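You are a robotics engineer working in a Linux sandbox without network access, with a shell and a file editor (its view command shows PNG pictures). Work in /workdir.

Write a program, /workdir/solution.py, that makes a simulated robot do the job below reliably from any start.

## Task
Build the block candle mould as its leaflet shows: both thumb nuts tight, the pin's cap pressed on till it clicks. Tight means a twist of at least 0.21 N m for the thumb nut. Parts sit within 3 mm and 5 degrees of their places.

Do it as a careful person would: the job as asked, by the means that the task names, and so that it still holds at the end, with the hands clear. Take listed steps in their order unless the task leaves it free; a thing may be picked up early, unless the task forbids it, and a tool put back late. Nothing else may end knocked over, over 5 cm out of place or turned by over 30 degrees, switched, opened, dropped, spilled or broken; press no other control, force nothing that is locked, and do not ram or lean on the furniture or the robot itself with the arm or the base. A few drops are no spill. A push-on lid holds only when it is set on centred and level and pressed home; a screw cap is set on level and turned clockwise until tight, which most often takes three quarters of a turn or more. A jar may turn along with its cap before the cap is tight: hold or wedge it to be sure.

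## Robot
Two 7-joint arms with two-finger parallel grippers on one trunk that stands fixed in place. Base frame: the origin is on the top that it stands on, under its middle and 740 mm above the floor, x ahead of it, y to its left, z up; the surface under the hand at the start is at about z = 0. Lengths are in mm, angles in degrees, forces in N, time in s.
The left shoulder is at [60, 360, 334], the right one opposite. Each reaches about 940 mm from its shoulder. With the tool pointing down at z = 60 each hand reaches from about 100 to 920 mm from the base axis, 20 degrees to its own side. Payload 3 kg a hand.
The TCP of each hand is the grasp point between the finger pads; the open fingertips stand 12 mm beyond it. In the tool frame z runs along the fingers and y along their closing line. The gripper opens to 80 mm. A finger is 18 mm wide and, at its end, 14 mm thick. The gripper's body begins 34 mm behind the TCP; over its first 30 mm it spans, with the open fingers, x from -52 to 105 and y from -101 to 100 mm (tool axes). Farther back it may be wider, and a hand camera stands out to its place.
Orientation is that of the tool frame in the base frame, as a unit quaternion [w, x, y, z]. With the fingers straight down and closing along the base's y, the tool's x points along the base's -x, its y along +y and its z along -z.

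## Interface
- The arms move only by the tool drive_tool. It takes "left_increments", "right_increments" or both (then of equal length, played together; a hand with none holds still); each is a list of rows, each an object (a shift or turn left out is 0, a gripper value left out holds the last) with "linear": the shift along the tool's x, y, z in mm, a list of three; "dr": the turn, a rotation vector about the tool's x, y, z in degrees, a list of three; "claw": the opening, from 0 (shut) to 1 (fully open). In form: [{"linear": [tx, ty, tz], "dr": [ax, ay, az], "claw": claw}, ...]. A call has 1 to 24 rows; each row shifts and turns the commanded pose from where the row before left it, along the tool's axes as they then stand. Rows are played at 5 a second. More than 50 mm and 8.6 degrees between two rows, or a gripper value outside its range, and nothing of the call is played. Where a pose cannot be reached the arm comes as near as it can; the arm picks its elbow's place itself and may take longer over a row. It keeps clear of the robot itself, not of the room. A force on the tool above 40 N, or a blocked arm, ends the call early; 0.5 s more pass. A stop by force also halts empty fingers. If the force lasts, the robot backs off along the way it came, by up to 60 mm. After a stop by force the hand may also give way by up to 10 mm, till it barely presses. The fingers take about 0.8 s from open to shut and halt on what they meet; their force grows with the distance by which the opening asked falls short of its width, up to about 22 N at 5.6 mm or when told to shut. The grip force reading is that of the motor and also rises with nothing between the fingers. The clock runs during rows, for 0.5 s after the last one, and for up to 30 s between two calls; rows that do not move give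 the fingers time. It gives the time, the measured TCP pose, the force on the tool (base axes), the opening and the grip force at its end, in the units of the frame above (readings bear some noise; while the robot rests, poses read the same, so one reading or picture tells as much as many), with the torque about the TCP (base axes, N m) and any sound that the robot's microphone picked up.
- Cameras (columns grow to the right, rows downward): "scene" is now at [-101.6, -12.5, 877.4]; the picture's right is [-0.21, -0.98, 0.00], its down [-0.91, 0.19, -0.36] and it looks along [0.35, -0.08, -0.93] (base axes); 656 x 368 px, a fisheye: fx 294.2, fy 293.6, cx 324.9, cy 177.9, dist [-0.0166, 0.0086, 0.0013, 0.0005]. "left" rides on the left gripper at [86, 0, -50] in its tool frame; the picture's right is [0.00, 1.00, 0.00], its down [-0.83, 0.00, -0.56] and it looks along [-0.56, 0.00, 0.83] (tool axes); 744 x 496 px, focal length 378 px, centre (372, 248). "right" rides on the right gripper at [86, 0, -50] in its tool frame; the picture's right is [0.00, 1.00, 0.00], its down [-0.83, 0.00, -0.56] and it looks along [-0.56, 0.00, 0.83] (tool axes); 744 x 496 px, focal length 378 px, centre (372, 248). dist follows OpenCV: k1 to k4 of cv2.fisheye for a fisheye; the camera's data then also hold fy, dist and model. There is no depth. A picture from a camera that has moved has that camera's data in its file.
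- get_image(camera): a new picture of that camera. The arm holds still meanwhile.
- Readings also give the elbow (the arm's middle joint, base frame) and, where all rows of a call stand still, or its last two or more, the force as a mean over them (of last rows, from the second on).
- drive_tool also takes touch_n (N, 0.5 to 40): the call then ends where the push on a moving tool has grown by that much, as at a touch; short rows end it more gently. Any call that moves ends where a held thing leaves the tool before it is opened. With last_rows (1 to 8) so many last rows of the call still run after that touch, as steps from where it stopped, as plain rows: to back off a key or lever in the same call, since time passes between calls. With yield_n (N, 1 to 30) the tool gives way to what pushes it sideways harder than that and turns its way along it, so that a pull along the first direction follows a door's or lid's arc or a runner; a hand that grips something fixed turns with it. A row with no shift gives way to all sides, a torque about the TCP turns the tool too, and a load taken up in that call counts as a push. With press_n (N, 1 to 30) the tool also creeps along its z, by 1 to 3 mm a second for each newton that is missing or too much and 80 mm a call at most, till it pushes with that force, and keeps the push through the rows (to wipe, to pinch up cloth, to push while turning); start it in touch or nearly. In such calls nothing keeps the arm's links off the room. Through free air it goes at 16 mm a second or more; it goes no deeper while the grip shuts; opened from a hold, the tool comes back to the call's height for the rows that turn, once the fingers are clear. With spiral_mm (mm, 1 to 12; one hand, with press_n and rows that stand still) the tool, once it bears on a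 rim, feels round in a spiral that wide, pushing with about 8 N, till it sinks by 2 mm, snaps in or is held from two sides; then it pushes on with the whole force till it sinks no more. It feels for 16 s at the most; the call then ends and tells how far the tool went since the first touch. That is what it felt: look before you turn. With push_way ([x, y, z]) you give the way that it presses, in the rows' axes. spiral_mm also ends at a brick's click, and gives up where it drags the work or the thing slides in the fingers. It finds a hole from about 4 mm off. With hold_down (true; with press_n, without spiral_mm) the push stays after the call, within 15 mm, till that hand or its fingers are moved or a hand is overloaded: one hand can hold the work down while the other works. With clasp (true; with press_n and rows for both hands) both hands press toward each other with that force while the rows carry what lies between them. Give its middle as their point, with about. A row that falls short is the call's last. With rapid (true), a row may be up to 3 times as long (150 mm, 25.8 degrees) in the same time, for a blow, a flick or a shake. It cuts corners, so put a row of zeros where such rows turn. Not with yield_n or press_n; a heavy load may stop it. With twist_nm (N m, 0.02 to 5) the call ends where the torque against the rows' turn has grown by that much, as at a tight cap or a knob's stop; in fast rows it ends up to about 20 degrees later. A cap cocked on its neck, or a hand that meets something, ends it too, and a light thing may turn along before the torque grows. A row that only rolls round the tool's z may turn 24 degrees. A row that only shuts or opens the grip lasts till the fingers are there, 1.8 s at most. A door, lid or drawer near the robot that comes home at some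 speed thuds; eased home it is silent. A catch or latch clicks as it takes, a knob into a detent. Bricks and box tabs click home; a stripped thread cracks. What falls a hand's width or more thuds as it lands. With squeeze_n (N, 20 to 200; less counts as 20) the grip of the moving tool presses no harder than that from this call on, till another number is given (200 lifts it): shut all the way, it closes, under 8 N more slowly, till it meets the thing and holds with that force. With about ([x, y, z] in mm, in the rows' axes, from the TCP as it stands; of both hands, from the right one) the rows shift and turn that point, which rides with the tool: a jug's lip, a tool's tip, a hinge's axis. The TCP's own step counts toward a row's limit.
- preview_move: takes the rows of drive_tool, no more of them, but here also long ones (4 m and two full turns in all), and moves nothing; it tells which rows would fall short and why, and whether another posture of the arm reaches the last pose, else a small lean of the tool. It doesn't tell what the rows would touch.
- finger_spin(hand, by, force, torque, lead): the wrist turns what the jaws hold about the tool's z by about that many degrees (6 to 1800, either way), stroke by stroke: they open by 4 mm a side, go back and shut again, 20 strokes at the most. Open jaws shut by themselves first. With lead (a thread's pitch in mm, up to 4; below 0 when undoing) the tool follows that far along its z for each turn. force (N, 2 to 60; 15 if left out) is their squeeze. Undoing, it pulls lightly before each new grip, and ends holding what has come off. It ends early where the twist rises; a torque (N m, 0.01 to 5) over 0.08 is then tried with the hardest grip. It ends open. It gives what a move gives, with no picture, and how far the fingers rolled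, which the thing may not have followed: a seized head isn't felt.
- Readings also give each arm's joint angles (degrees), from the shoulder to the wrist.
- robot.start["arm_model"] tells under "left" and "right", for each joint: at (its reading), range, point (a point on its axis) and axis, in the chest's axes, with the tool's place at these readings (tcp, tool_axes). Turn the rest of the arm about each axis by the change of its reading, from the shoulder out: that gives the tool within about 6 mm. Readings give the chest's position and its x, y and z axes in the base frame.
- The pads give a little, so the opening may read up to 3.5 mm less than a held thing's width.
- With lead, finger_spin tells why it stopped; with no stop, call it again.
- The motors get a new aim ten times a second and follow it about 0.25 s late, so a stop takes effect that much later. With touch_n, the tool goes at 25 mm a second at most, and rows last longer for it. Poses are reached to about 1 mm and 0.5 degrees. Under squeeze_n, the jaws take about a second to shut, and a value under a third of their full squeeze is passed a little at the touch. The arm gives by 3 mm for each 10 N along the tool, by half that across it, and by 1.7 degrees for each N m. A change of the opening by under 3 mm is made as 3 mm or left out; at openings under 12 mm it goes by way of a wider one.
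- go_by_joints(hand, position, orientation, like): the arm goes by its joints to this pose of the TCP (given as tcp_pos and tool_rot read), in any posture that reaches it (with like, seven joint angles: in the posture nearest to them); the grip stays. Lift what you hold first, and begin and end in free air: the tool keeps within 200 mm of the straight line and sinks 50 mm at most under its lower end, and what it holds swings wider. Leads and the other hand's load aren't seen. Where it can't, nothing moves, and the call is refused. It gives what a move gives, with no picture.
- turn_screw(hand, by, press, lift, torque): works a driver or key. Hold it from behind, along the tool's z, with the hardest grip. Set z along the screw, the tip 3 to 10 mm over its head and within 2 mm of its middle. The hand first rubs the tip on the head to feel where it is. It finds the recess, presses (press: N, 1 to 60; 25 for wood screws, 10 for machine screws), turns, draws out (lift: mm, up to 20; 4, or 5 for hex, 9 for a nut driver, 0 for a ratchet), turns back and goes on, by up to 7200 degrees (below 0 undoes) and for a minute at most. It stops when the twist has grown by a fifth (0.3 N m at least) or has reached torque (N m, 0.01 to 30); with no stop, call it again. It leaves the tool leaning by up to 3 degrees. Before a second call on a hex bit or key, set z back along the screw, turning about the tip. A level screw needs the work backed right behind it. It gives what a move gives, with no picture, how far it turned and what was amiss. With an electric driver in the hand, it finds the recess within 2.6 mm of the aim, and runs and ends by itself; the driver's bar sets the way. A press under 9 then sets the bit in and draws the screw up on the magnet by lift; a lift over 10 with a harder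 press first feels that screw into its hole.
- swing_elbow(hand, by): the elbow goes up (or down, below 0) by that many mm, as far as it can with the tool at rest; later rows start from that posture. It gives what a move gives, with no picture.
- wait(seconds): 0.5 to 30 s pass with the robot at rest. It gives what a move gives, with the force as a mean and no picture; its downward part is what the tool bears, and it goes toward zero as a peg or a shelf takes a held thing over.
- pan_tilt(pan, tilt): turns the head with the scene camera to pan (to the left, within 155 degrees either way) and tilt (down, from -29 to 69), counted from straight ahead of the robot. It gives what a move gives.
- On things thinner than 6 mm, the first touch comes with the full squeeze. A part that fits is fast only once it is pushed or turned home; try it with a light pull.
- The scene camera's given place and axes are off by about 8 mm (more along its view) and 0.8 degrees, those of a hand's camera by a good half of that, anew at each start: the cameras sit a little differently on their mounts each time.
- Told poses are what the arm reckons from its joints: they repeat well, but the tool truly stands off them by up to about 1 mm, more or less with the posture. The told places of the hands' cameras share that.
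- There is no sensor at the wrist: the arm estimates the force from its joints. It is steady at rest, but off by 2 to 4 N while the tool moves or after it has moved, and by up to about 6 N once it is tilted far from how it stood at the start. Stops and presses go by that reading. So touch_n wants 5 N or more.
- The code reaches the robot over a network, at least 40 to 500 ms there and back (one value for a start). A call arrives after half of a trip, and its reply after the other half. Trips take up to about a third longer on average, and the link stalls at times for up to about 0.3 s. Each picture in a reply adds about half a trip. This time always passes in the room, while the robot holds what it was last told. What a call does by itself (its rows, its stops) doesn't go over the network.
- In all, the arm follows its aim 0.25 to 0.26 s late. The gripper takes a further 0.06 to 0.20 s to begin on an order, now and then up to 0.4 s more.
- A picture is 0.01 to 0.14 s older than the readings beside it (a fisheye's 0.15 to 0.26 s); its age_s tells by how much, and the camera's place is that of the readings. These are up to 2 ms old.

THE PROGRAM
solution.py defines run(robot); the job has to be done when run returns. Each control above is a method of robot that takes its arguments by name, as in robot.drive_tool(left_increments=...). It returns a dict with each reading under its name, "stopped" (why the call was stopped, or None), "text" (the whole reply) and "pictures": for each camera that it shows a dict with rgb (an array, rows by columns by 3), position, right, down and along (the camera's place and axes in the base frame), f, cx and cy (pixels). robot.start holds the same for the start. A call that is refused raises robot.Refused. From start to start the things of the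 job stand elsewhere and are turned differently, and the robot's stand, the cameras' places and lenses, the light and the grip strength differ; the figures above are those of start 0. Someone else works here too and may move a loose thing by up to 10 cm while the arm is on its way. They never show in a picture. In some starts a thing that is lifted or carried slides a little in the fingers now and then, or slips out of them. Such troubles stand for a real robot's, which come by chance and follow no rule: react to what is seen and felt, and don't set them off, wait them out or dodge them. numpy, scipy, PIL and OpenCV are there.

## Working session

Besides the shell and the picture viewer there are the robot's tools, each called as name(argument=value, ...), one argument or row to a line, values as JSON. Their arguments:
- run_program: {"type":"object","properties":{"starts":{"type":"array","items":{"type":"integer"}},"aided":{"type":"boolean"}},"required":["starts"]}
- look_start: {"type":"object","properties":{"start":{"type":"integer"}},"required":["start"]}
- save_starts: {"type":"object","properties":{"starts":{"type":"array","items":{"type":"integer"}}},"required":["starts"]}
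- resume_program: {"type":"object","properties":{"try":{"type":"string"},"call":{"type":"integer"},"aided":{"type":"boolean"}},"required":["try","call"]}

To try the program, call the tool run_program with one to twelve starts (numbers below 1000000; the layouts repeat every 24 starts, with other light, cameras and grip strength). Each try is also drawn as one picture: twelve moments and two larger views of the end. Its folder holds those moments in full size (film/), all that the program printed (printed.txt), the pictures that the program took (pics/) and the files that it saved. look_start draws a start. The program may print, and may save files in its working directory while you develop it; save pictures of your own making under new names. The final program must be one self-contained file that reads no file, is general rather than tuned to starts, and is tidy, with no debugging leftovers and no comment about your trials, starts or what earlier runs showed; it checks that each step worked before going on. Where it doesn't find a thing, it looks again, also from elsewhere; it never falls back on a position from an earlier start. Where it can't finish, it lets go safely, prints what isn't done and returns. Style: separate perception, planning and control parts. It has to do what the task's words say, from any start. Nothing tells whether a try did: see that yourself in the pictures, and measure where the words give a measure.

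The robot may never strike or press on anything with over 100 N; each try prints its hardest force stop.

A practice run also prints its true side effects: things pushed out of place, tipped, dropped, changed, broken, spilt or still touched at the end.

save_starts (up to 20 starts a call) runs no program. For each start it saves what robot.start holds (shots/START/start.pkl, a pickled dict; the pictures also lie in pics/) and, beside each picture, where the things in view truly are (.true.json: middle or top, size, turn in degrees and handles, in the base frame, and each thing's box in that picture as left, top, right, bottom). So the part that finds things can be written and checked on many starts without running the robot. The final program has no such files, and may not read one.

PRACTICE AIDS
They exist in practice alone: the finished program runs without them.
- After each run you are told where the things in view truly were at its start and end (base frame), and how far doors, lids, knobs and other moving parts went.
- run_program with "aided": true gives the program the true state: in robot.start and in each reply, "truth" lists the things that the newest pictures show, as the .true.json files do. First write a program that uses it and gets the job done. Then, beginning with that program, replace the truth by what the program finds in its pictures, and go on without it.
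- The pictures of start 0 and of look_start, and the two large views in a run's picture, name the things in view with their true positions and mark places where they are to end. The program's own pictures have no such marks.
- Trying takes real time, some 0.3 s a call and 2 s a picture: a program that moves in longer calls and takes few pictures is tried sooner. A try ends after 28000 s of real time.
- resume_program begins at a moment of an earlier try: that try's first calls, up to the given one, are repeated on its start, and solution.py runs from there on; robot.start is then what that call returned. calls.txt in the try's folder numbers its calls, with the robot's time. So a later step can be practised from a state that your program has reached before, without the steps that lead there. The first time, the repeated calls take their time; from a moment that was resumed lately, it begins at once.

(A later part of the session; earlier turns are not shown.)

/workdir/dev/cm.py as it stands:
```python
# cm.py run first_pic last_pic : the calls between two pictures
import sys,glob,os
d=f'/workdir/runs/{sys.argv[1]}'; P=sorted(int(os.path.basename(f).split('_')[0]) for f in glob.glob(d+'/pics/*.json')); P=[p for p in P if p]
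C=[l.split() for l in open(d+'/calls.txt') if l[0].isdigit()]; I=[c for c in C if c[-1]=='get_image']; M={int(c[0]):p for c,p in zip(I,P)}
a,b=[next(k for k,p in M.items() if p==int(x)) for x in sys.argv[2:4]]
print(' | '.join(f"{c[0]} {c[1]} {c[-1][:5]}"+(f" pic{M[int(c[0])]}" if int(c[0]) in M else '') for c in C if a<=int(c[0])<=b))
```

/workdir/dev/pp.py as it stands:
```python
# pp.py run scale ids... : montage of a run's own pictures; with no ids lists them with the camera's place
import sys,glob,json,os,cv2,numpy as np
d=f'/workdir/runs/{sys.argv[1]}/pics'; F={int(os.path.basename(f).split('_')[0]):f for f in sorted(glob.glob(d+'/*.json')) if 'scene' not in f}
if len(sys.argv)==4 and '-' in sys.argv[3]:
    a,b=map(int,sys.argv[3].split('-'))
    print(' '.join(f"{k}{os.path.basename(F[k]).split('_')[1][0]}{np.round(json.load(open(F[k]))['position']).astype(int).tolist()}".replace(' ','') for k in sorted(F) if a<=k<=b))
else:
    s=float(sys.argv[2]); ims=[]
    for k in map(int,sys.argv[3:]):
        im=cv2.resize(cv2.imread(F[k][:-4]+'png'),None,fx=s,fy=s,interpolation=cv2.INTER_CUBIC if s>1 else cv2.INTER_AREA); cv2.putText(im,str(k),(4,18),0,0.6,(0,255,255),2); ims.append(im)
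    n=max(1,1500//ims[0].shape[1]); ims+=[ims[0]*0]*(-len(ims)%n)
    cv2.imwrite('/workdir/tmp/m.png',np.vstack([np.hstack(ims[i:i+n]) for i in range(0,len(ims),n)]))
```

```bash
cd /workdir; cat src/80_job.py
```

```text
# ================================================================================================
# The job
# ================================================================================================

TIGHT = 0.21  # N m
PATIENCE = 9.0  # the effort after which a step is given up; each try counts 0.3, and its trouble more
GRIP_PUSH = 23.0  # the hardest push on the cap through the grip; the fingers slip on it beyond that


class Builder:
    """Goes through the leaflet's steps, checks each, and tries again where one did not work."""

    def __init__(self, robot, start):
        self.link, self.scene, self.arms = Link(robot), Scene(), {}
        for side in ARM_COSTS:
            model = ArmModel(start['arm_model'][side], np.array(start['chest position']))
            told_mount = inverse(tool_pose(start, side)) @ camera_pose(start['pictures'][side])
            self.arms[side] = Arm(self.link, side, model, told_mount)
        self.planner = Planner(self.scene, {side: arm.model for side, arm in self.arms.items()})
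        self.pilot = Pilot(self.arms, self.planner)
        self.lookout = Lookout(self.scene, self.planner, self.pilot)
        self.seats, self.roomier, self.effort, self.upset = [], [], Counter(), False

    @property
    def grip(self):
        return next((arm.grip for arm in self.arms.values() if arm.grip), None)

    def build(self):
        if not self.seats:
            self.pilot.begin()
            self.lookout.survey()
            self.seats = leaflet_steps(*self.scene.all_of(BASE))
            checkpoint(self, 'survey')
        self.roomier = self.planner.elbow_room(self.seats[0].on)
        for chore in (self.make_room, self.clear_the_way) * (not self.seats[0].part):
            with contextlib.suppress(GivenUp):
                while not self.attempt(chore):
                    pass
        while due := [seat for seat in self.seats if not seat.done and not self.can_wait(seat)]:
            self.attempt(self.advance, due[0])
            checkpoint(self, due[0])

    def can_wait(self, seat):
        """Whether a nut has been tried so often that the rest of the job is better done without it."""
        return seat.kind is NUT and self.effort[self.advance, seat] > PATIENCE

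    def attempt(self, action, *arguments):
        """Makes one try at something, or else the look round that trouble has called for. Gives whether it is done.

        A way that the robot refused is just planned anew.
        """
        task = action, *arguments
        if self.effort[task] > PATIENCE:
            raise GivenUp('one step has failed too often')
        try:
            if self.upset:
                self.recover()
                return False
            self.effort[task] += 0.3
            action(*arguments)
            return True
        except Trouble as trouble:
            print(f'Trouble: {trouble}.')
            if self.pilot.route:
                self.planner.refused += [self.pilot.route] * trouble.blame
            self.effort[task] += trouble.weight or 0.3 * self.upset
            self.upset |= not isinstance(trouble, Refusal)
            return False

    def recover(self):
        """Takes the hand clear, finds whatever has moved or fallen, and notes which seats have lost their parts."""
        self.withdraw()
        self.lookout.look_round(self.seats)
        for seat in self.seats:
            if seat.part and seat.misfit(seat.part) > 2:
                print(f'The {seat.kind.name} is no longer in its place.')
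                seat.part, seat.fast = None, False
        self.upset = False

    def withdraw(self):
        for arm in self.arms.values():
            if arm.has_lost_part:
                thing, arm.grip = arm.grip.thing, None
                print(f'The {thing.kind.name} is no longer in the fingers.')
                thing.put(upright(*arm.tool[:2, 3]))
                thing.astray = True
                self.scene.things.append(thing)
        self.pilot.leave()

    def wind_up(self):
        """Sets down what is still in a hand, parks the arms, and tells what isn't done."""
        for step in (self.withdraw, self.put_away, self.withdraw, self.pilot.park):
            try:
                step()
            except Trouble as trouble:
                print(f'Trouble: {trouble}.')
        undone = [f'the {seat.kind.name} is not {"fast" if seat.part else "in its place"}'
                  for seat in self.seats if not seat.done] if self.seats else ['nothing is built']
        print(f'Not done: {", ".join(undone)}.' if undone else 'The mould is built.')

    def clear_the_way(self):
        """Moves the small parts that the mould would shut in, or that lie too near the robot for their last move."""
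        for kind in (NUT, CAP):
            seats = [seat for seat in self.seats if seat.kind is kind]
            filled = self.seats[:self.seats.index(seats[0])]
            for thing in [self.grip.thing] if self.grip else self.scene.all_of(kind):
                if thing.kind is kind and (self.grip or not self.planner.direct(thing, seats, None, filled)):
                    move = self.planner.relay(thing, seats, self.grip, filled)
                    if move:
                        self.carry_out(move)

    def advance(self, seat):
        """Does the next thing toward having a part in a seat, and fast."""
        if self.grip and (seat.part or self.grip.thing.kind is not seat.kind):
            self.put_away()
        elif seat.part:
            (self.tighten if seat.kind is NUT else self.push_home)(seat)
        elif not self.accept(seat):
            self.bring_nearer(seat)
            self.accept(seat)

    def spare(self, kind):
        return [thing for thing in self.scene.all_of(kind) if all(thing is not seat.part for seat in self.seats)]

    def accept(self, seat):
        """Counts a seat as filled if the pictures have shown a part well in it."""
        for thing in self.spare(seat.kind):
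            if seat.misfit(thing) <= 1:
                seat.part, thing.place, thing.on = thing, inverse(seat.on.pose) @ thing.anchor, seat.on
        return seat.part is not None

    def bring_nearer(self, seat):
        """Moves a part to a seat or toward it: the one in the hand, else one that is out of place, else any."""
        spare = [self.grip.thing] if self.grip else self.spare(seat.kind)
        strays = [thing for thing in spare if thing.fallen or apart(thing.pose, seat.pose) < 30]
        for things in (strays, [thing for thing in spare if thing not in strays]):
            move = self.planner.move(things, [seat], self.grip)
            if move:
                return self.carry_out(move)
            for thing in things:
                drag = None if self.grip or thing.on else self.planner.drag(thing)
                if drag:
                    self.effort[self.advance, seat] += 1
                    return self.drag_out(thing, *drag)
        raise NoWay(f'neither arm has a way to take the {seat.kind.name} to its place')

    def drag_out(self, thing, step, access):
        """Slides a part that no hand can take into the open, and looks where it has got to."""
        log('DRAG', thing.kind.name, thing.middle.round(), step.round())
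        arm, _, _ = self.reach(thing, access)
        thing.put(shift(*arm.drag(step)) @ thing.pose)
        thing.astray = True
        self.pilot.leave()
        self.lookout.hunt(thing, self.seats)

    def put_away(self):
        """Sets down the part in the hand, if there is one."""
        if self.grip:
            thing, planner = self.grip.thing, self.planner
            move = (planner.direct(thing, planner.free_spots(thing), self.grip)
                    or planner.direct(thing, planner.bare_spots(thing), self.grip)
                    or planner.tip_over(thing, self.grip))
            if move is None:
                raise NoWay(f'there is no place to set the {thing.kind.name} down')
            self.carry_out(move)

    def carry_out(self, move):
        log('MOVE', move.thing.kind.name, move.bring.side, 'at', move.hold.pose[:3, 3], 'lean', round(tilt_of(move.hold.pose @ FINGERS_DOWN)),
            'drop', move.drop, 'cost', round(move.cost, 1), 'to', move.seat.pose[:3, 3], move.seat.on and move.seat.on.kind.name)
        arm = self.ready(move.bring.side)
        if not arm.grip:
            self.fetch(arm, move)
            if arm.grip.hold is not move.hold:
                return self.carry_out(self.planner.move([move.thing], [move.seat], arm.grip) or move)
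        self.pilot.enter(move.bring)
        if move.seat.on:
            self.fit_in(arm, move)
        else:
            self.set_down(arm, move)
        self.let_go(arm, move)

    def ready(self, side):
        """An arm, with its camera calibrated on the nearer of the large things."""
        arm = self.arms[side]
        if not arm.calibrated:
            large = self.scene.all_of(BASE) + self.scene.all_of(RACK)
            self.lookout.calibrate(arm, min(large, key=lambda thing: apart(thing.pose, shift(*arm.model.shoulder))))
        return arm

    def come_down(self, arm, route, thing):
        """Takes the open hand down a route to a thing, and follows the thing in pictures on the way."""
        planned, views = inverse(thing.pose), []
        for pose in (route.above, route.lifted, route.work):
            views.append(arm.look())
            self.lookout.confirm(views, thing)
            aim = shift(*(thing.pose @ planned @ pose)[:3, 3] - pose[:3, 3]) @ pose
            if thing.kind.period:
                aim = turned_like(aim, yaw_of(thing.pose @ planned))
            if pose is route.work:
                arm.glide(aim, pace=4, touch_n=9)
            else:
                arm.glide(aim)
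        return views

    def fetch(self, arm, move):
        thing = move.thing
        arm.open(opening_for(move.hold, True))
        self.pilot.enter(move.fetch)
        self.come_down(arm, move.fetch, thing)
        arm.shut()
        log('  gripped', arm.opening)
        if abs(arm.opening - move.hold.width + 1.3) > 2.8:
            width = arm.opening
            arm.open(opening_for(move.hold, True))
            raise Trouble(f'the fingers closed to {width:.0f} mm on the {thing.kind.name}')
        arm.grip = Grip(arm.side, thing, move.hold, inverse(arm.tool) @ thing.pose, arm.opening)
        self.scene.things.remove(thing)
        self.pilot.leave()
        arm.look()

    def hover(self, arm, move):
        """Brings a part over its seat by sight. Gives the tool's pose with the part in the seat."""
        seat, route, views, aside = move.seat, move.bring, [arm.look()], []
        marks = [seat.on, *(guide.part for guide in seat.guides)]

        def home():
            pose = arm.grip.pose
            if not seat.kind.period:
                pose = pose @ turn(z=yaw_of(inverse(route.work @ pose) @ seat.pose @ move.twin))
            return seat.mouth @ move.twin @ inverse(pose)

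        self.lookout.confirm(views, *marks)
        if marks[-1].kind is PIN:  # the part hides the pin's tip, so the hand looks past it from both sides
            arm.glide(route.above)
            for step in (28, -28):
                arm.drive([*between(arm.tool, route.above @ shift(y=step), 10), route.above @ shift(y=step)])
                aside.append(arm.look())
        for height in (None, seat.depth + 15, seat.depth + 6):
            arm.glide(route.above if height is None else shift(z=height) @ home(), pace=12 if height is None else 6)
            views = [*views[-2:], arm.look()]
            self.lookout.confirm([*aside, *views], *marks)
        return home()

    def fit_in(self, arm, move):
        """Leads a part into its seat, feeling for the way in if it is held up, and down to its place."""
        seat, home, clicks = move.seat, self.hover(arm, move), self.link.clicks
        corners, level = seat.kind.shape.corners, home[2, 3]
        foot = carry(arm.grip.pose @ inverse(move.twin), corners[corners[:, 2] < 4.5] * bool(seat.kind.period))
        arm.glide(shift(z=seat.depth + 1.5) @ home, pace=2)
        arm.approach(shift(z=seat.depth + 1.5) @ home, foot)
        self.probe(arm, level + max(seat.depth - 4.5, -0.5), 3.5 if seat.kind is CAP else 2.5)
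        if seat.kind is BAR:  # it has taken the pin's tip, and now goes over the studs
            over_studs = seat.pose @ inverse(seat.mouth) @ home
            arm.drive(between(arm.tool, shift(z=arm.tool[2, 3] - level) @ over_studs, 1))
            self.probe(arm, level + seat.depth - 10.5, 2.5)
        for force in (7, 12):
            arm.sink(level + (move.drop or -3), 3 if move.drop > 5 else 1.5, touch_n=force)
            left = arm.tool[2, 3] - level - move.drop
            log('  down', round(left, 1))
            if left <= (3.5 if seat.kind is CAP else 2):
                break
        else:
            arm.grip.stops += 1
            if arm.grip.stops < 2 or seat.kind not in RACKED:  # else it is let go, and the pictures tell how it sits
                raise Trouble(f'the {seat.kind.name} stopped {left:.0f} mm above its place')
        if seat.kind is CAP:
            if self.link.clicks == clicks:
                arm.press(level - 2.5, GRIP_PUSH)
            seat.fast = self.link.clicks > clicks

    @staticmethod
    def probe(arm, height, reach):
        """Takes a part through the mouth of its seat, and feels round for it if the part is held up."""
        short = arm.sink(height)
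        log('  probe short', round(short, 1))
        if short > 1.8:
            before = arm.tool  # dev
            arm.feel(reach, 8)
            log('  SPIRAL', as_step(inverse(before) @ arm.tool))
            if arm.tool[2, 3] - height > 2.5:
                raise Trouble(f'the {arm.grip.thing.kind.name} is held up at the mouth of its place')

    def set_down(self, arm, move):
        route = move.bring
        arm.glide(route.above)
        arm.glide(route.lifted)
        arm.sink(route.work[2, 3] - 1, 3, touch_n=7)

    def let_go(self, arm, move):
        thing, seat = move.thing, move.seat
        arm.open(opening_for(move.hold, False))
        arm.grip = None
        thing.put(seat.mouth, seat.on)
        self.scene.things.append(thing)
        if seat.tilt is not None:  # it comes to rest by itself
            thing.astray = True
            self.pilot.leave()
            return self.lookout.hunt(thing, self.seats)
        self.look_back(arm, thing)
        log('  sits', as_step(inverse(seat.pose) @ thing.pose))

    def look_back(self, arm, thing):
        """Takes the hand away, and checks from two heights how a thing was left."""
        try:
            self.pilot.leave('above')
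            views = [arm.look()]
            self.pilot.leave()
            views.insert(0, arm.look())
            self.lookout.confirm(views, thing)
        except Trouble:
            thing.astray = True
            raise
        for pin in self.scene.all_of(PIN):
            if thing.kind in RACKED and thing.on and pin.on is thing.on:
                self.lookout.confirm_upright(views, pin)

    def reach(self, part, access):
        """Takes a hand to a part that stays on its ground. Gives the arm, its opening and its latest pictures."""
        if access is None:
            raise NoWay(f'neither arm has room to work on the {part.kind.name}')
        hold, route = access
        log('ACCESS', route.side, round(tilt_of(hold.pose @ FINGERS_DOWN)), round(route.cost, 1))
        arm, opening = self.ready(route.side), opening_for(hold, False) if hold.width else 0
        arm.open(opening)
        self.pilot.enter(route)
        return arm, opening, self.come_down(arm, route, part.on or part)

    def make_room(self):
        """Slides the empty base a little way out, where it stands too near the robot to be built on."""
        base = self.seats[0].on
        for step in (place - base.pose[:3, 3] * [1, 1, 0] for place in self.roomier):
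            if np.linalg.norm(step) < 9:
                return
            access = self.planner.access(base, base.pose, BASE.holds, along(step))
            if access:
                return self.slide(base, step, access)

    def slide(self, base, step, access):
        arm, opening, _ = self.reach(base, access)
        arm.shut()
        log('  gripped', arm.opening, step)
        goal = shift(*step) @ base.pose
        base.put(shift(*arm.haul(step)) @ base.pose)
        arm.open(opening)
        self.look_back(arm, base)
        if apart(base.pose, goal) >= 9:
            raise Trouble('the base did not slide all the way')

    def tighten(self, seat):
        """Screws down a nut that sits on its stud, and checks its twist and its height."""
        access = self.planner.access(seat.part, shift(z=-THREAD) @ seat.pose, NUT.holds,
                                     lambda work: stroke_poses(seat.pose, work)[1:])
        arm, opening, views = self.reach(seat.part, access)
        gap = self.lookout.gauge(views, seat.part, shift(z=-THREAD) @ seat.pose, THREAD)
        felt = Wrench(arm, seat.pose, opening).tighten(gap, TIGHT + 0.04)
        self.pilot.leave('above')
        gap = self.lookout.gauge([arm.look()], seat.part, shift(z=-THREAD) @ seat.pose, THREAD)
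        self.pilot.leave()
        if gap > 2 or not felt:
            raise Trouble(f'a nut stands {gap:.1f} mm over the bar and {"took" if felt else "did not take"} its twist')
        seat.fast = True

    def push_home(self, seat):
        """Presses with the shut fingers on a cap that sits on the pin, till it clicks."""
        clicks = self.link.clicks
        arm, _, _ = self.reach(seat.part, self.planner.access(seat.part, seat.part.pose, CAP_PUSHES))
        level = arm.tool[2, 3] - 4
        arm.sink(level - 1)
        arm.press(level - 4, 36)
        self.pilot.leave()
        seat.fast = self.link.clicks > clicks
        if not seat.fast:
            raise Trouble('the cap did not click')


def run(robot):
    builder = Builder(robot, robot.start)
    try:
        builder.build()
    except (Impasse, Trouble) as reason:
        print(f'Giving up: {reason}.')
    except (ArithmeticError, LookupError, ValueError) as error:
        print(f'Giving up: a reckoning failed with {error!r}.')
    builder.wind_up()
```

```bash
cd /workdir; cat src/70_lookout.py
```

```text
# Points on the table for pictures from above, each with the yaw of the hand; the later rounds look from elsewhere.
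OVERVIEWS = (((350, -430, 0), (350, -60, 0)), ((270, -560, -40), (260, -150, 30)), ((300, -330, 25), (380, -620, 0)))
# Yaws and pitches of the hand for pictures from near by.
SIDES = ((0, 34), (70, 12), (-70, 12), (0, 55), (0, 8), (140, 30), (70, 34), (-70, 34), (-120, 30))
LOOSE = ((BASE, 1), (RACK, 1), (FRAME, 1), (BAR, 1), (PAD, 1), (NUT, 2), (CAP, 1))
UNCALIBRATED = (7, 7, 5, 1, 1, 2)  # how far off a camera may show a thing before its place on the hand is known


def slacks(thing):
    """How far off its place a thing may seem to stand if it was left alone, and how far if it was nudged."""
    yaw = np.degrees(0.3 / thing.kind.girth) if thing.kind.period else 0.01
    if thing.fallen:
        return np.array([0.8, 0.8, 0.8, 0.7, 0.7, yaw]), np.array([2, 2, 2, 2, 2, 3 * yaw])
    if thing.on is None:
        return np.array([1, 1, 0.8, 0.05, 0.05, yaw]), np.array([4, 4, 1.2, 0.1, 0.1, 10 * yaw])
    lean = 1.5 if thing.kind is PIN else 0.4
    return np.array([0.6, 0.6, 0.4, lean, lean, yaw]), np.array([1.5, 1.5, 2.5, 3, 3, 3 * yaw])


class Lookout:
    """Takes pictures and keeps the scene up to date."""

    def __init__(self, scene, planner, pilot):
        self.scene, self.planner, self.pilot = scene, planner, pilot

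    def look_at(self, arm, target, distance, yaw, pitch):
        """A picture of a point from so far away, or None where the arm can't go there."""
        pose = shift(*target) @ turn(z=yaw) @ FINGERS_DOWN @ turn(y=pitch)
        pose = pose @ shift(*-carry(arm.told_mount, [0, 0, distance]))
        clutter = self.scene.clutter()
        postures, strain = self.planner.stances(arm.side, pose, clutter)
        if not len(postures) or strain[0] > 4 or (arm.grip and clutter.distance(carry(pose, arm.load)).min() < 25):
            return None
        try:
            self.pilot.travel(arm, postures[0])
        except Refusal:
            return None
        arm.play([{}])
        return arm.look()

    def overview(self, places):
        views = [self.look_at(self.pilot.arms['right'], (x, y, 0), 600, yaw, 34) for x, y, yaw in places]
        return list(filter(None, views))

    def views_around(self, arm, target):
        """Pictures of a point from near by, from one side after another."""
        for yaw, pitch in SIDES:
            view = self.look_at(arm, target, 400, bearing(arm.model.shoulder, target) + yaw, pitch)
            if view:
                yield view

    def calibrate(self, arm, thing):
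        """Finds where the arm's camera truly sits, from pictures of a large thing from many sides."""
        shape, blockers, views, poses = thing.kind.shape, self.scene.blockers(thing), [], []
        for view in self.views_around(arm, carry(thing.pose, [0, 0, 20])):
            seen = track([view], shape, thing.pose, UNCALIBRATED, blockers)
            if seen.support > 0.6:
                views.append(view)
                poses.append(seen.pose)
        mount, scatter = true_mount(views, poses) if len(views) > 3 else (None, np.inf)
        log('calibrated', arm.side, len(views), round(scatter, 2), as_step(inverse(arm.told_mount) @ mount).round(2) if mount is not None else '')
        if scatter > 1:
            raise Trouble(f'the {arm.side} camera has too few pictures that agree on the {thing.kind.name}')
        arm.mount, arm.calibrated = mount, True
        for view in views:
            view.mount = arm.mount
        pose = track(views, shape, thing.pose, UNCALIBRATED, blockers).pose
        log('  at', as_step(pose).round(2))
        thing.put(levelled(pose, 0))

    def survey(self):
        """Calibrates the right camera and finds all the things of the job."""
        arm, views = self.pilot.arms['right'], []
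        for places in OVERVIEWS:
            views += self.overview(places)
            if not arm.calibrated:
                seen = best_of(seen for view in views for seen in Table([view]).find(BASE, ()))
                if seen.support < 0.6:
                    continue
                self.scene.things = [Thing(BASE, seen.pose)]
                try:
                    self.calibrate(arm, self.scene.things[0])
                except Trouble as trouble:
                    print(f'Trouble: {trouble}.')
                    self.scene.things, views = [], []
                    continue
                for view in views:
                    view.mount = arm.mount
            self.scene.table = Table(views)
            for kind, count in LOOSE:
                for _ in range(count - len(self.scene.all_of(kind))):
                    self.discover(kind)
            if not self.missing():
                self.note_surroundings()
                return
        raise Impasse(f'no picture shows the {" or the ".join(self.missing())}')

    def missing(self):
        return [kind.name for kind, count in LOOSE if len(self.scene.all_of(kind)) < count]

    def search(self, kind):
        """The pose of a thing that lies on the table clear of the known things, or None."""
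        known, berth = Clutter(self.scene.placed), min(kind.shape.corners[:, :2].max() + 8, 25)
        seen = best_of(seen for seen in self.scene.table.find(kind, self.scene.blockers())
                       if known.distance(seen.pose[:3, 3] + 10 * UP) > berth)
        log('search', kind.name, as_step(seen.pose).round(1), round(seen.support, 2))
        return levelled(seen.pose, kind.rest[2, 3]) if seen.support > 0.45 else None

    def discover(self, kind):
        pose = self.search(kind)
        if pose is not None:
            thing, views = Thing(kind, pose), self.scene.table.views
            self.scene.things.append(thing)
            for slot in rack_slots(thing) if kind is RACK else ():
                rivals = [other for other in rack_slots(thing) if np.allclose(other.place, slot.place)]
                if slot.kind is max(rivals, key=lambda other: paint_merit(views, other.kind, other.pose)[0]).kind:
                    self.scene.things.append(Thing(slot.kind, slot.place, thing))

    def note_surroundings(self):
        """Adds what the arms must keep clear of: the frame's rest, the leaflets and any other things."""
        scene, table = self.scene, self.scene.table
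        frame, bar = scene.all_of(FRAME)[0].pose, scene.all_of(BAR)[0].pose
        side = np.sign(carry(inverse(frame), bar[:3, 3])[1])
        scene.things.append(Thing(REST, upright(*carry(frame, [0, 26 * side, 0])[:2], 0, yaw_of(frame))))
        back = table.covered[table.covered[:, 0] > 430]
        back = back[table.room(back - [18, 0, 0]) > 0]
        for seen in table.find(LEAFLET, scene.blockers(), back, (-102, -78)):
            others = scene.all_of(LEAFLET)
            if len(others) < 2 and all(apart(seen.pose, other.pose) > 400 for other in others):
                scene.things.append(Thing(LEAFLET, seen.pose))
                log('leaflet', seen.pose[:3, 3].round(), round(yaw_of(seen.pose)), round(seen.support, 2))
        scene.strangers = table.strangers(scene.clutter())

    def follow(self, views, thing):
        """Corrects a thing's pose by some pictures. Gives whether they show it, or None if it is out of sight."""
        seen, moved = find_again(views, thing.kind.shape, thing.anchor, *slacks(thing), self.scene.blockers(thing))
        if seen.points < 20:
            return None
        if seen.support < (0.4 if thing.on or thing.fallen else 0.55):
            return False
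        if moved:
            log('  MOVED', thing.kind.name, as_step(inverse(thing.anchor) @ seen.pose))
            sunk = shift(z=thing.anchor[2, 3] - seen.pose[2, 3]) @ seen.pose
            thing.put(sunk if thing.on or thing.fallen else levelled(sunk, sunk[2, 3]), thing.on)
        thing.drift = inverse(thing.anchor) @ seen.pose
        return True

    def confirm(self, views, *things):
        """Follows some things, each after what it stands on. The latest picture has to show them, too."""
        for thing in dict.fromkeys(other for thing in things for other in (thing.on, thing) if other):
            if self.follow(views, thing) is False or (len(views) > 1 and not self.shows(views[-1], thing)):
                thing.astray = True
                raise Trouble(f'the {thing.kind.name} is not seen where it should be')

    def confirm_upright(self, views, pin):
        """A stricter check on the pin, which from one side can look much the same once it has toppled."""
        seen = track(views, PIN.shape, pin.anchor, slacks(pin)[0], self.scene.blockers(pin))
        if seen.points >= 80 and seen.support < 0.53:
            pin.astray = True
            raise Trouble('the pin is not seen standing')

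    def shows(self, view, thing):
        blockers = self.scene.blockers(thing)
        seen = fit([view], thing.kind.shape, thing.pose, thing.pose, slacks(thing)[0], blockers, (2, 1.5))
        return seen.points < 20 or seen.support > 0.35

    def gauge(self, views, part, place, most):
        """How high a part stands over a place on its stud, from nothing up to the most."""
        seen = track(views, part.kind.shape, shift(z=most / 2) @ place, np.array([0.4, 0.4, most / 3, 0.1, 0.1, 0.01]),
                     self.scene.blockers(part))
        if seen.support < 0.4:
            part.astray = True
            raise Trouble(f'the {part.kind.name} is not seen on its stud')
        part.put(seen.pose, part.on)
        log('  gauge', round(seen.pose[2, 3] - place[2, 3], 2))
        return seen.pose[2, 3] - place[2, 3]

    def look_round(self, seats):
        """Looks at the whole table again, and from near by for each thing that is astray."""
        scene, views = self.scene, self.overview(OVERVIEWS[0])
        if views:
            scene.table = Table(views)
            for thing in scene.things:
                if thing.on is None and thing.kind not in (LEAFLET, REST) and not thing.astray:
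                    thing.astray = self.follow(views, thing) is False
        for thing in scene.things:
            if thing.astray:
                self.hunt(thing, seats)

    def likely_places(self, thing):
        """A thing's last place, a place where the pictures from above show its like, and places all round."""
        yield thing.middle[:2]
        pose = None if thing.kind in RACKED else self.search(thing.kind)
        if pose is not None:
            yield pose[:2, 3]
        yield from thing.middle[:2] + ring(250, 6)

    def hunt(self, thing, seats):
        """Looks for a thing from near by, at one place after another, till it is sure. Checks on its neighbours."""
        best, best_views = best_of([]), []
        for place in self.likely_places(thing):
            middle = np.r_[np.clip(place, [130, -680], [480, 280]), 0]
            views = list(itertools.islice(self.views_around(self.pilot.arms['right'], middle), 4))
            if len(views) > 1:
                for large in self.scene.placed:
                    if large.kind in (BASE, RACK) and apart(large.pose, shift(*middle)) < 200:
                        self.follow(views, large)
                seen = self.seek(views, thing, middle, seats)
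                if seen.support > best.support:
                    best, best_views = seen, views
            if best.support > 0.62:
                break
        if not self.settle(thing, best):
            raise Impasse(f'no picture shows the {thing.kind.name} any more')
        for other in self.scene.placed:
            if other.on and apart(other.pose, thing.pose) < 150 and self.follow(best_views, other) is False:
                other.astray = True
                self.settle(other, self.seek(best_views, other, np.r_[other.middle[:2], 0], seats))
                other.astray = False

    def seek(self, views, thing, middle, seats):
        """The best sighting of a thing: at its last place, in a seat or slot, or lying anyhow near a point."""
        scene, kind, blockers = self.scene, thing.kind, self.scene.blockers()
        load = [(part.kind.shape, part.place) for part in scene.things if part.on is thing]
        shape = kind.shape.joined(load) if load else kind.shape
        homes = [thing] + [Thing(kind, shift(z=height) @ seat.place, seat.on)
                           for seat in scene.vacant(kind) + scene.vacant(kind, seats)
                           if apart(seat.pose, shift(*middle)) < 180 for height in np.arange(0, seat.depth, 8)]

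        def judged(seen, on=None):
            seen = credit(views, kind, seen, 0 if on else 0.3)
            return Sighting(seen.pose, (seen.support + 0.05 * bool(on)) * (not scene.is_taken(kind, seen.pose)),
                            seen.points, on)

        found = [judged(track(views, shape, home.anchor, slacks(home)[1], blockers), home.on) for home in homes]
        if all(seen.support < (0.75 if seen.on else 0.8) for seen in found):
            ground = Ground(middle, scene.blockers(*scene.all_of(LEAFLET)))
            for seen in ground.find(views, kind, shape, yaw_of(thing.pose), blockers):
                found.append(judged(seen))
                if found[-1].support > 0.8 and kind.steepest < 180:
                    break
        seen = fullest(kind, found)  # dev
        log('  SEEK', kind.name, as_step(seen.pose).round(1), round(seen.support, 2), seen.on and seen.on.kind.name, sorted(round(float(s.support), 2) for s in found)[-4:])
        return fullest(kind, found)

    @staticmethod
    def settle(thing, seen):
        """Takes a sighting for a thing's new place, if it is good enough. Gives whether it was."""
        if seen.support < 0.48:
            return False
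        pose = seen.pose
        if seen.on is None and tilt_of(pose) < (12 if thing.kind.steepest == 180 and pose[2, 3] < 2.5 else 3):
            pose = levelled(pose, pose[2, 3] * (pose[2, 3] > 2.5))
        expected = thing.middle
        thing.put(pose, seen.on)
        thing.astray = False
        print(f'The {thing.kind.name} is found {np.linalg.norm((thing.middle - expected)[:2]):.0f} mm',
              f'from where it was thought to be, tilted by {tilt_of(pose):.0f} degrees.')
        return True
```

```bash
cd /workdir; cat runs/043_start73/printed.txt; python3 dev/cm.py 043_start73 1013 1108; python3 dev/pp.py 043_start73 0.6 1011 1013 1108 1146
```

```text
Trouble: the pin is not seen where it should be.
The pin is found 68 mm from where it was thought to be, tilted by 111 degrees.
Trouble: the post stopped 11 mm above its place.
Trouble: the post stopped 11 mm above its place.
Trouble: the post stopped 11 mm above its place.
Trouble: the post stopped 11 mm above its place.
Trouble: the post stopped 10 mm above its place.
Trouble: the right hand fell short of its aim.
Trouble: the right hand was stopped: stopped in row 3 (right hand): the held thing left the tool; the commanded pose is now the measured one.
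The post is no longer in the fingers.
The post is found 1 mm from where it was thought to be, tilted by 0 degrees.
Trouble: the base is not seen where it should be.
The base is found 0 mm from where it was thought to be, tilted by 0 degrees.
Trouble: the grip on a nut was 0 mm wide and pushed with 18 N.
The base is found 29 mm from where it was thought to be, tilted by 0 degrees.
The mould is built.
954 1661.1 get_i pic1013 | 955 1663.9 drive | 956 1666.6 drive | 957 1669.6 drive | 958 1672.4 drive | 959 1675.5 drive | 960 1678.1 drive | 961 1680.7 drive | 962 1683.3 drive | 963 1685.9 drive | 964 1688.5 drive | 965 1691.1 drive | 966 1693.8 drive | 967 1696.5 drive | 968 1699.1 drive | 969 1702.1 drive | 970 1704.9 drive | 971 1707.5 drive | 972 1710.1 drive | 973 1712.9 drive | 974 1715.5 drive | 975 1718.2 drive | 976 1720.8 drive | 977 1723.4 drive | 978 1726.2 drive | 979 1729.2 drive | 980 1732.0 drive | 981 1735.0 drive | 982 1737.9 drive | 983 1741.3 drive | 984 1744.1 drive | 985 1747.2 drive | 986 1748.2 drive | 987 1751.0 drive | 988 1754.2 drive | 989 1757.0 drive | 990 1759.7 drive | 991 1762.3 drive | 992 1764.9 drive | 993 1767.7 drive | 994 1770.7 drive | 995 1773.6 drive | 996 1776.6 drive | 997 1779.3 drive | 998 1781.9 drive | 999 1784.7 drive | 1000 1787.8 drive | 1001 1790.4 drive | 1002 1793.4 drive | 1003 1796.2 drive | 1004 1799.2 drive | 1005 1802.3 drive | 1006 1805.3 drive | 1007 1808.2 drive | 1008 1811.3 drive | 1009 1814.1 drive | 1010 1817.1 drive | 1011 1819.8 drive | 1012 1822.8 drive | 1013 1825.4 drive | 1014 1828.5 drive | 1015 1831.5 drive | 1016 1834.5 drive | 1017 1837.1 drive | 1018 1840.6 drive | 1019 1843.3 drive | 1020 1846.3 drive | 1021 1849.2 drive | 1022 1852.3 drive | 1023 1855.1 drive | 1024 1858.2 drive | 1025 1861.0 drive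 | 1026 1864.0 drive | 1027 1867.4 drive | 1028 1870.5 drive | 1029 1872.6 drive | 1030 1874.2 drive | 1031 1875.9 drive | 1032 1877.3 drive | 1033 1879.0 drive | 1034 1880.2 drive | 1035 1882.9 drive | 1036 1885.9 drive | 1037 1888.5 drive | 1038 1891.5 drive | 1039 1892.5 drive | 1040 1895.3 drive | 1041 1899.0 drive | 1042 1901.0 drive | 1043 1902.6 drive | 1044 1904.6 drive | 1045 1906.9 go_by | 1046 1907.7 drive | 1047 1907.8 get_i pic1108
```

View /workdir/tmp/m.png

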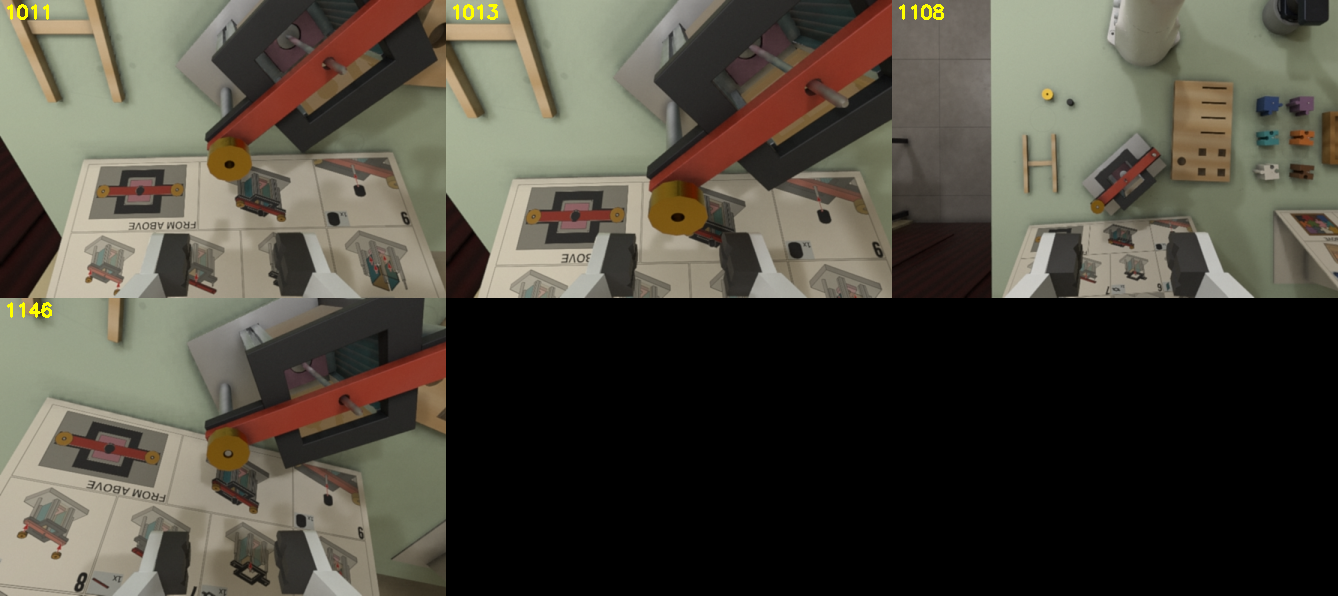

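```bash
cd /workdir; ls runs/043_start73 | head; sed -n 1025,1047p runs/043_start73/calls.txt | cut -c1-260; cat solution.py; cat dev/harness.py
```

```text
calls.txt
film
film.png
pics
printed.txt
solution.py
1025 1861.0 s drive_tool
1026 1864.0 s drive_tool
1027 1867.4 s drive_tool
1028 1870.5 s drive_tool
1029 1872.6 s drive_tool
1030 1874.2 s drive_tool
1031 1875.9 s drive_tool
1032 1877.3 s drive_tool
1033 1879.0 s drive_tool
1034 1880.2 s drive_tool
1035 1882.9 s drive_tool
1036 1885.9 s drive_tool
1037 1888.5 s drive_tool
1038 1891.5 s drive_tool
1039 1892.5 s drive_tool
1040 1895.3 s drive_tool
1041 1899.0 s drive_tool
1042 1901.0 s drive_tool
1043 1902.6 s drive_tool
1044 1904.6 s drive_tool
1045 1906.9 s go_by_joints
1046 1907.7 s drive_tool
1047 1907.8 s get_image
def run(robot):
    s=robot.start
    print(' | '.join(l for l in s['text'].splitlines() if not l.startswith(('right','truth','chest'))))
    robot.pan_tilt(pan=-8,tilt=50)
    robot.get_image(camera='scene')


# ---- dev harness ----
import pickle, base64, time, traceback, builtins, zlib
np.set_printoptions(linewidth=200, suppress=True, precision=2)
_LOG = open('log.txt', 'w'); _EV = []; _N = [RESUME_CALL]
KINDS = {k.name: k for k in (BASE, RACK, REST, LEAFLET, PAD, PIN, POST, FLUTED_WALL, SMOOTH_WALL, FRAME, BAR, NUT, CAP)}
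def log(*a):
    builtins.print(*a, file=_LOG, flush=True)
def print(*a):
    log('##', *a); builtins.print(*a)
_call = Link.call
class DevStop(Exception): pass
_T0 = time.time(); DEV_LIMIT = 7000
def _logged(self, name, **kw):
    if time.time() - _T0 > DEV_LIMIT: raise DevStop('dev time limit')
    try:
        r = _call(self, name, **kw)
    except Trouble as t:
        log('REFUSED', name, kw, t); raise
    _N[0] += 1
    side = kw.get('hand') or kw.get('camera') or ('left' if 'left_increments' in kw else 'right')
    if 'clock' in r:
        rows = kw.get(side + '_increments', [])
        opts = {k: v for k, v in kw.items() if 'increments' not in k and k not in ('position', 'orientation', 'like', 'hand')}
        T = tool_pose(r, side); tilt = as_step(T @ FINGERS_DOWN)
        log(_N[0], f"{r['clock']:.0f}s", name[:5], side[0], len(rows), opts or '', 'p', np.array(r[side + '_tcp_pos']), 'z', T[:2, 2].round(3), 'F', np.array(r[side + '_wrist_force']), 'M', np.array(r[side + '_ft_torque']),
            'w', r[side + '_gripper_width'], np.round(r[side + '_joint angles']).astype(int) if len(rows) > 6 or name[0] == 'g' else '', r['stopped'] or '', ' | '.join(l for l in r['text'].split('\n') if not l.startswith(('left_', 'right_', 'clock', 'chest', 'head', 'truth', 'stops so far', 'stopped', 'left joints', 'right joints')))[:400])
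    elif name == 'get_image':
        log(_N[0], 'image', side)
    else:
        log(_N[0], name, r['text'][:200])
    _TRUTH.extend((_N[0], t) for t in r.get('truth', []))
    return r
_TRUTH = []
Link.call = _logged
_init = View.__init__
def _numbered(v, *a):
    _init(v, *a); v.number = _N[0]
    cv2.imwrite(f'v{v.number}.png', v.rgb[:, :, ::-1].astype(np.uint8))
View.__init__ = _numbered
_track = track
def track(views, shape, pose, slack, blockers, pivot=None):
    seen = _track(views, shape, pose, slack, blockers, pivot)
    name = next((k.name for k in KINDS.values() if k.shape is shape), '?')
    log('   track', len(_EV), name, [v.number for v in views], 'd', as_step(inverse(pose) @ seen.pose).round(2), 'z', round(seen.pose[2, 3], 1), 'sup', round(seen.support, 2), seen.points)
    _EV.append(dict(name=name, views=[(v.number, (v.focal, *(v.centre + 0.5)), v.tool, v.mount, v.opening) for v in views], prior=pose, slack=slack, pivot=pivot, pose=seen.pose, support=seen.support, blockers=list(blockers), fronts=[v.in_front for v in views]))
    return seen
def checkpoint(b, tag):
    things = b.scene.things
    if b.grip or b.pilot.route or b.upset: return
    if isinstance(tag, Seat):
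        if not tag.part: return
        tag = ('t' if tag.fast else '') + str(b.seats.index(tag))
    st = dict(things=[(t.kind.name, t.place, None if t.on is None else things.index(t.on)) for t in things],
              arms={s: (a.mount, a.calibrated) for s, a in b.arms.items()}, working=b.pilot.working.side, start=b._start, call=_N[0],
              room=b.scene.table._room.astype(np.uint8), strangers=b.scene.strangers.astype(np.int16),
              seats=[(things.index(s.part) if s.part else None, s.fast) for s in b.seats])
    pickle.dump(st, open(f'cp_{tag}.pkl', 'wb')); log('=== checkpoint', tag, 'call', _N[0])
def run(robot):
    st = pickle.loads(zlib.decompress(base64.b64decode(RESUME))) if RESUME else None
    start = st['start'] if st else {k: v for k, v in robot.start.items()}
    b = Builder(robot, start)
    b._start = {k: v for k, v in start.items() if k not in ('pictures', 'truth')}
    b._start['pictures'] = {c: {k: v for k, v in p.items() if k != 'rgb'} for c, p in start['pictures'].items()}
    t0 = time.process_time()
    try:
        if st:
            if 'clock' not in robot.start: b.link.call('wait', seconds=0.5)
            b.scene.things = [Thing(KINDS[n], p) for n, p, _ in st['things']]
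            for t, (_, _, on) in zip(b.scene.things, st['things']): t.on = None if on is None else b.scene.things[on]
            for s, (m, c) in st['arms'].items(): b.arms[s].mount, b.arms[s].calibrated = m, c
            b.pilot.working = b.arms[st['working']]
            b.scene.table = Table.__new__(Table); b.scene.table._room = st['room'].astype(float)
            b.scene.strangers = st.get('strangers', b.scene.strangers).astype(float)
            base = b.scene.all_of(BASE)[0]; b.seats = leaflet_steps(base)
            for seat, (k, tight) in zip(b.seats, st.get('seats', [])): seat.part, seat.fast = None if k is None else b.scene.things[k], tight
            if 'seats' not in st:
                for seat in b.seats: seat.part = next((t for t in b.scene.all_of(seat.kind) if t.on is base and apart(t.pose, seat.pose) < 8), None)
            for seat in b.seats:
                if seat.part and seat.kind is PIN: seat.part.put(seat.pose, base)
        try:
            dev_main(b, st)
        except (Impasse, Trouble) as reason:
            print(f'Giving up: {reason}.')
        b.wind_up()
    except Exception:
        log(traceback.format_exc()); print(traceback.format_exc()[-400:])
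    finally:
        pickle.dump(dict(ev=_EV, truth=_TRUTH), open('events.pkl', 'wb')); log('cpu', round(time.process_time() - t0), 'wall', round(time.time() - _T0), 'clock', round(b.link.readings['clock']))
```

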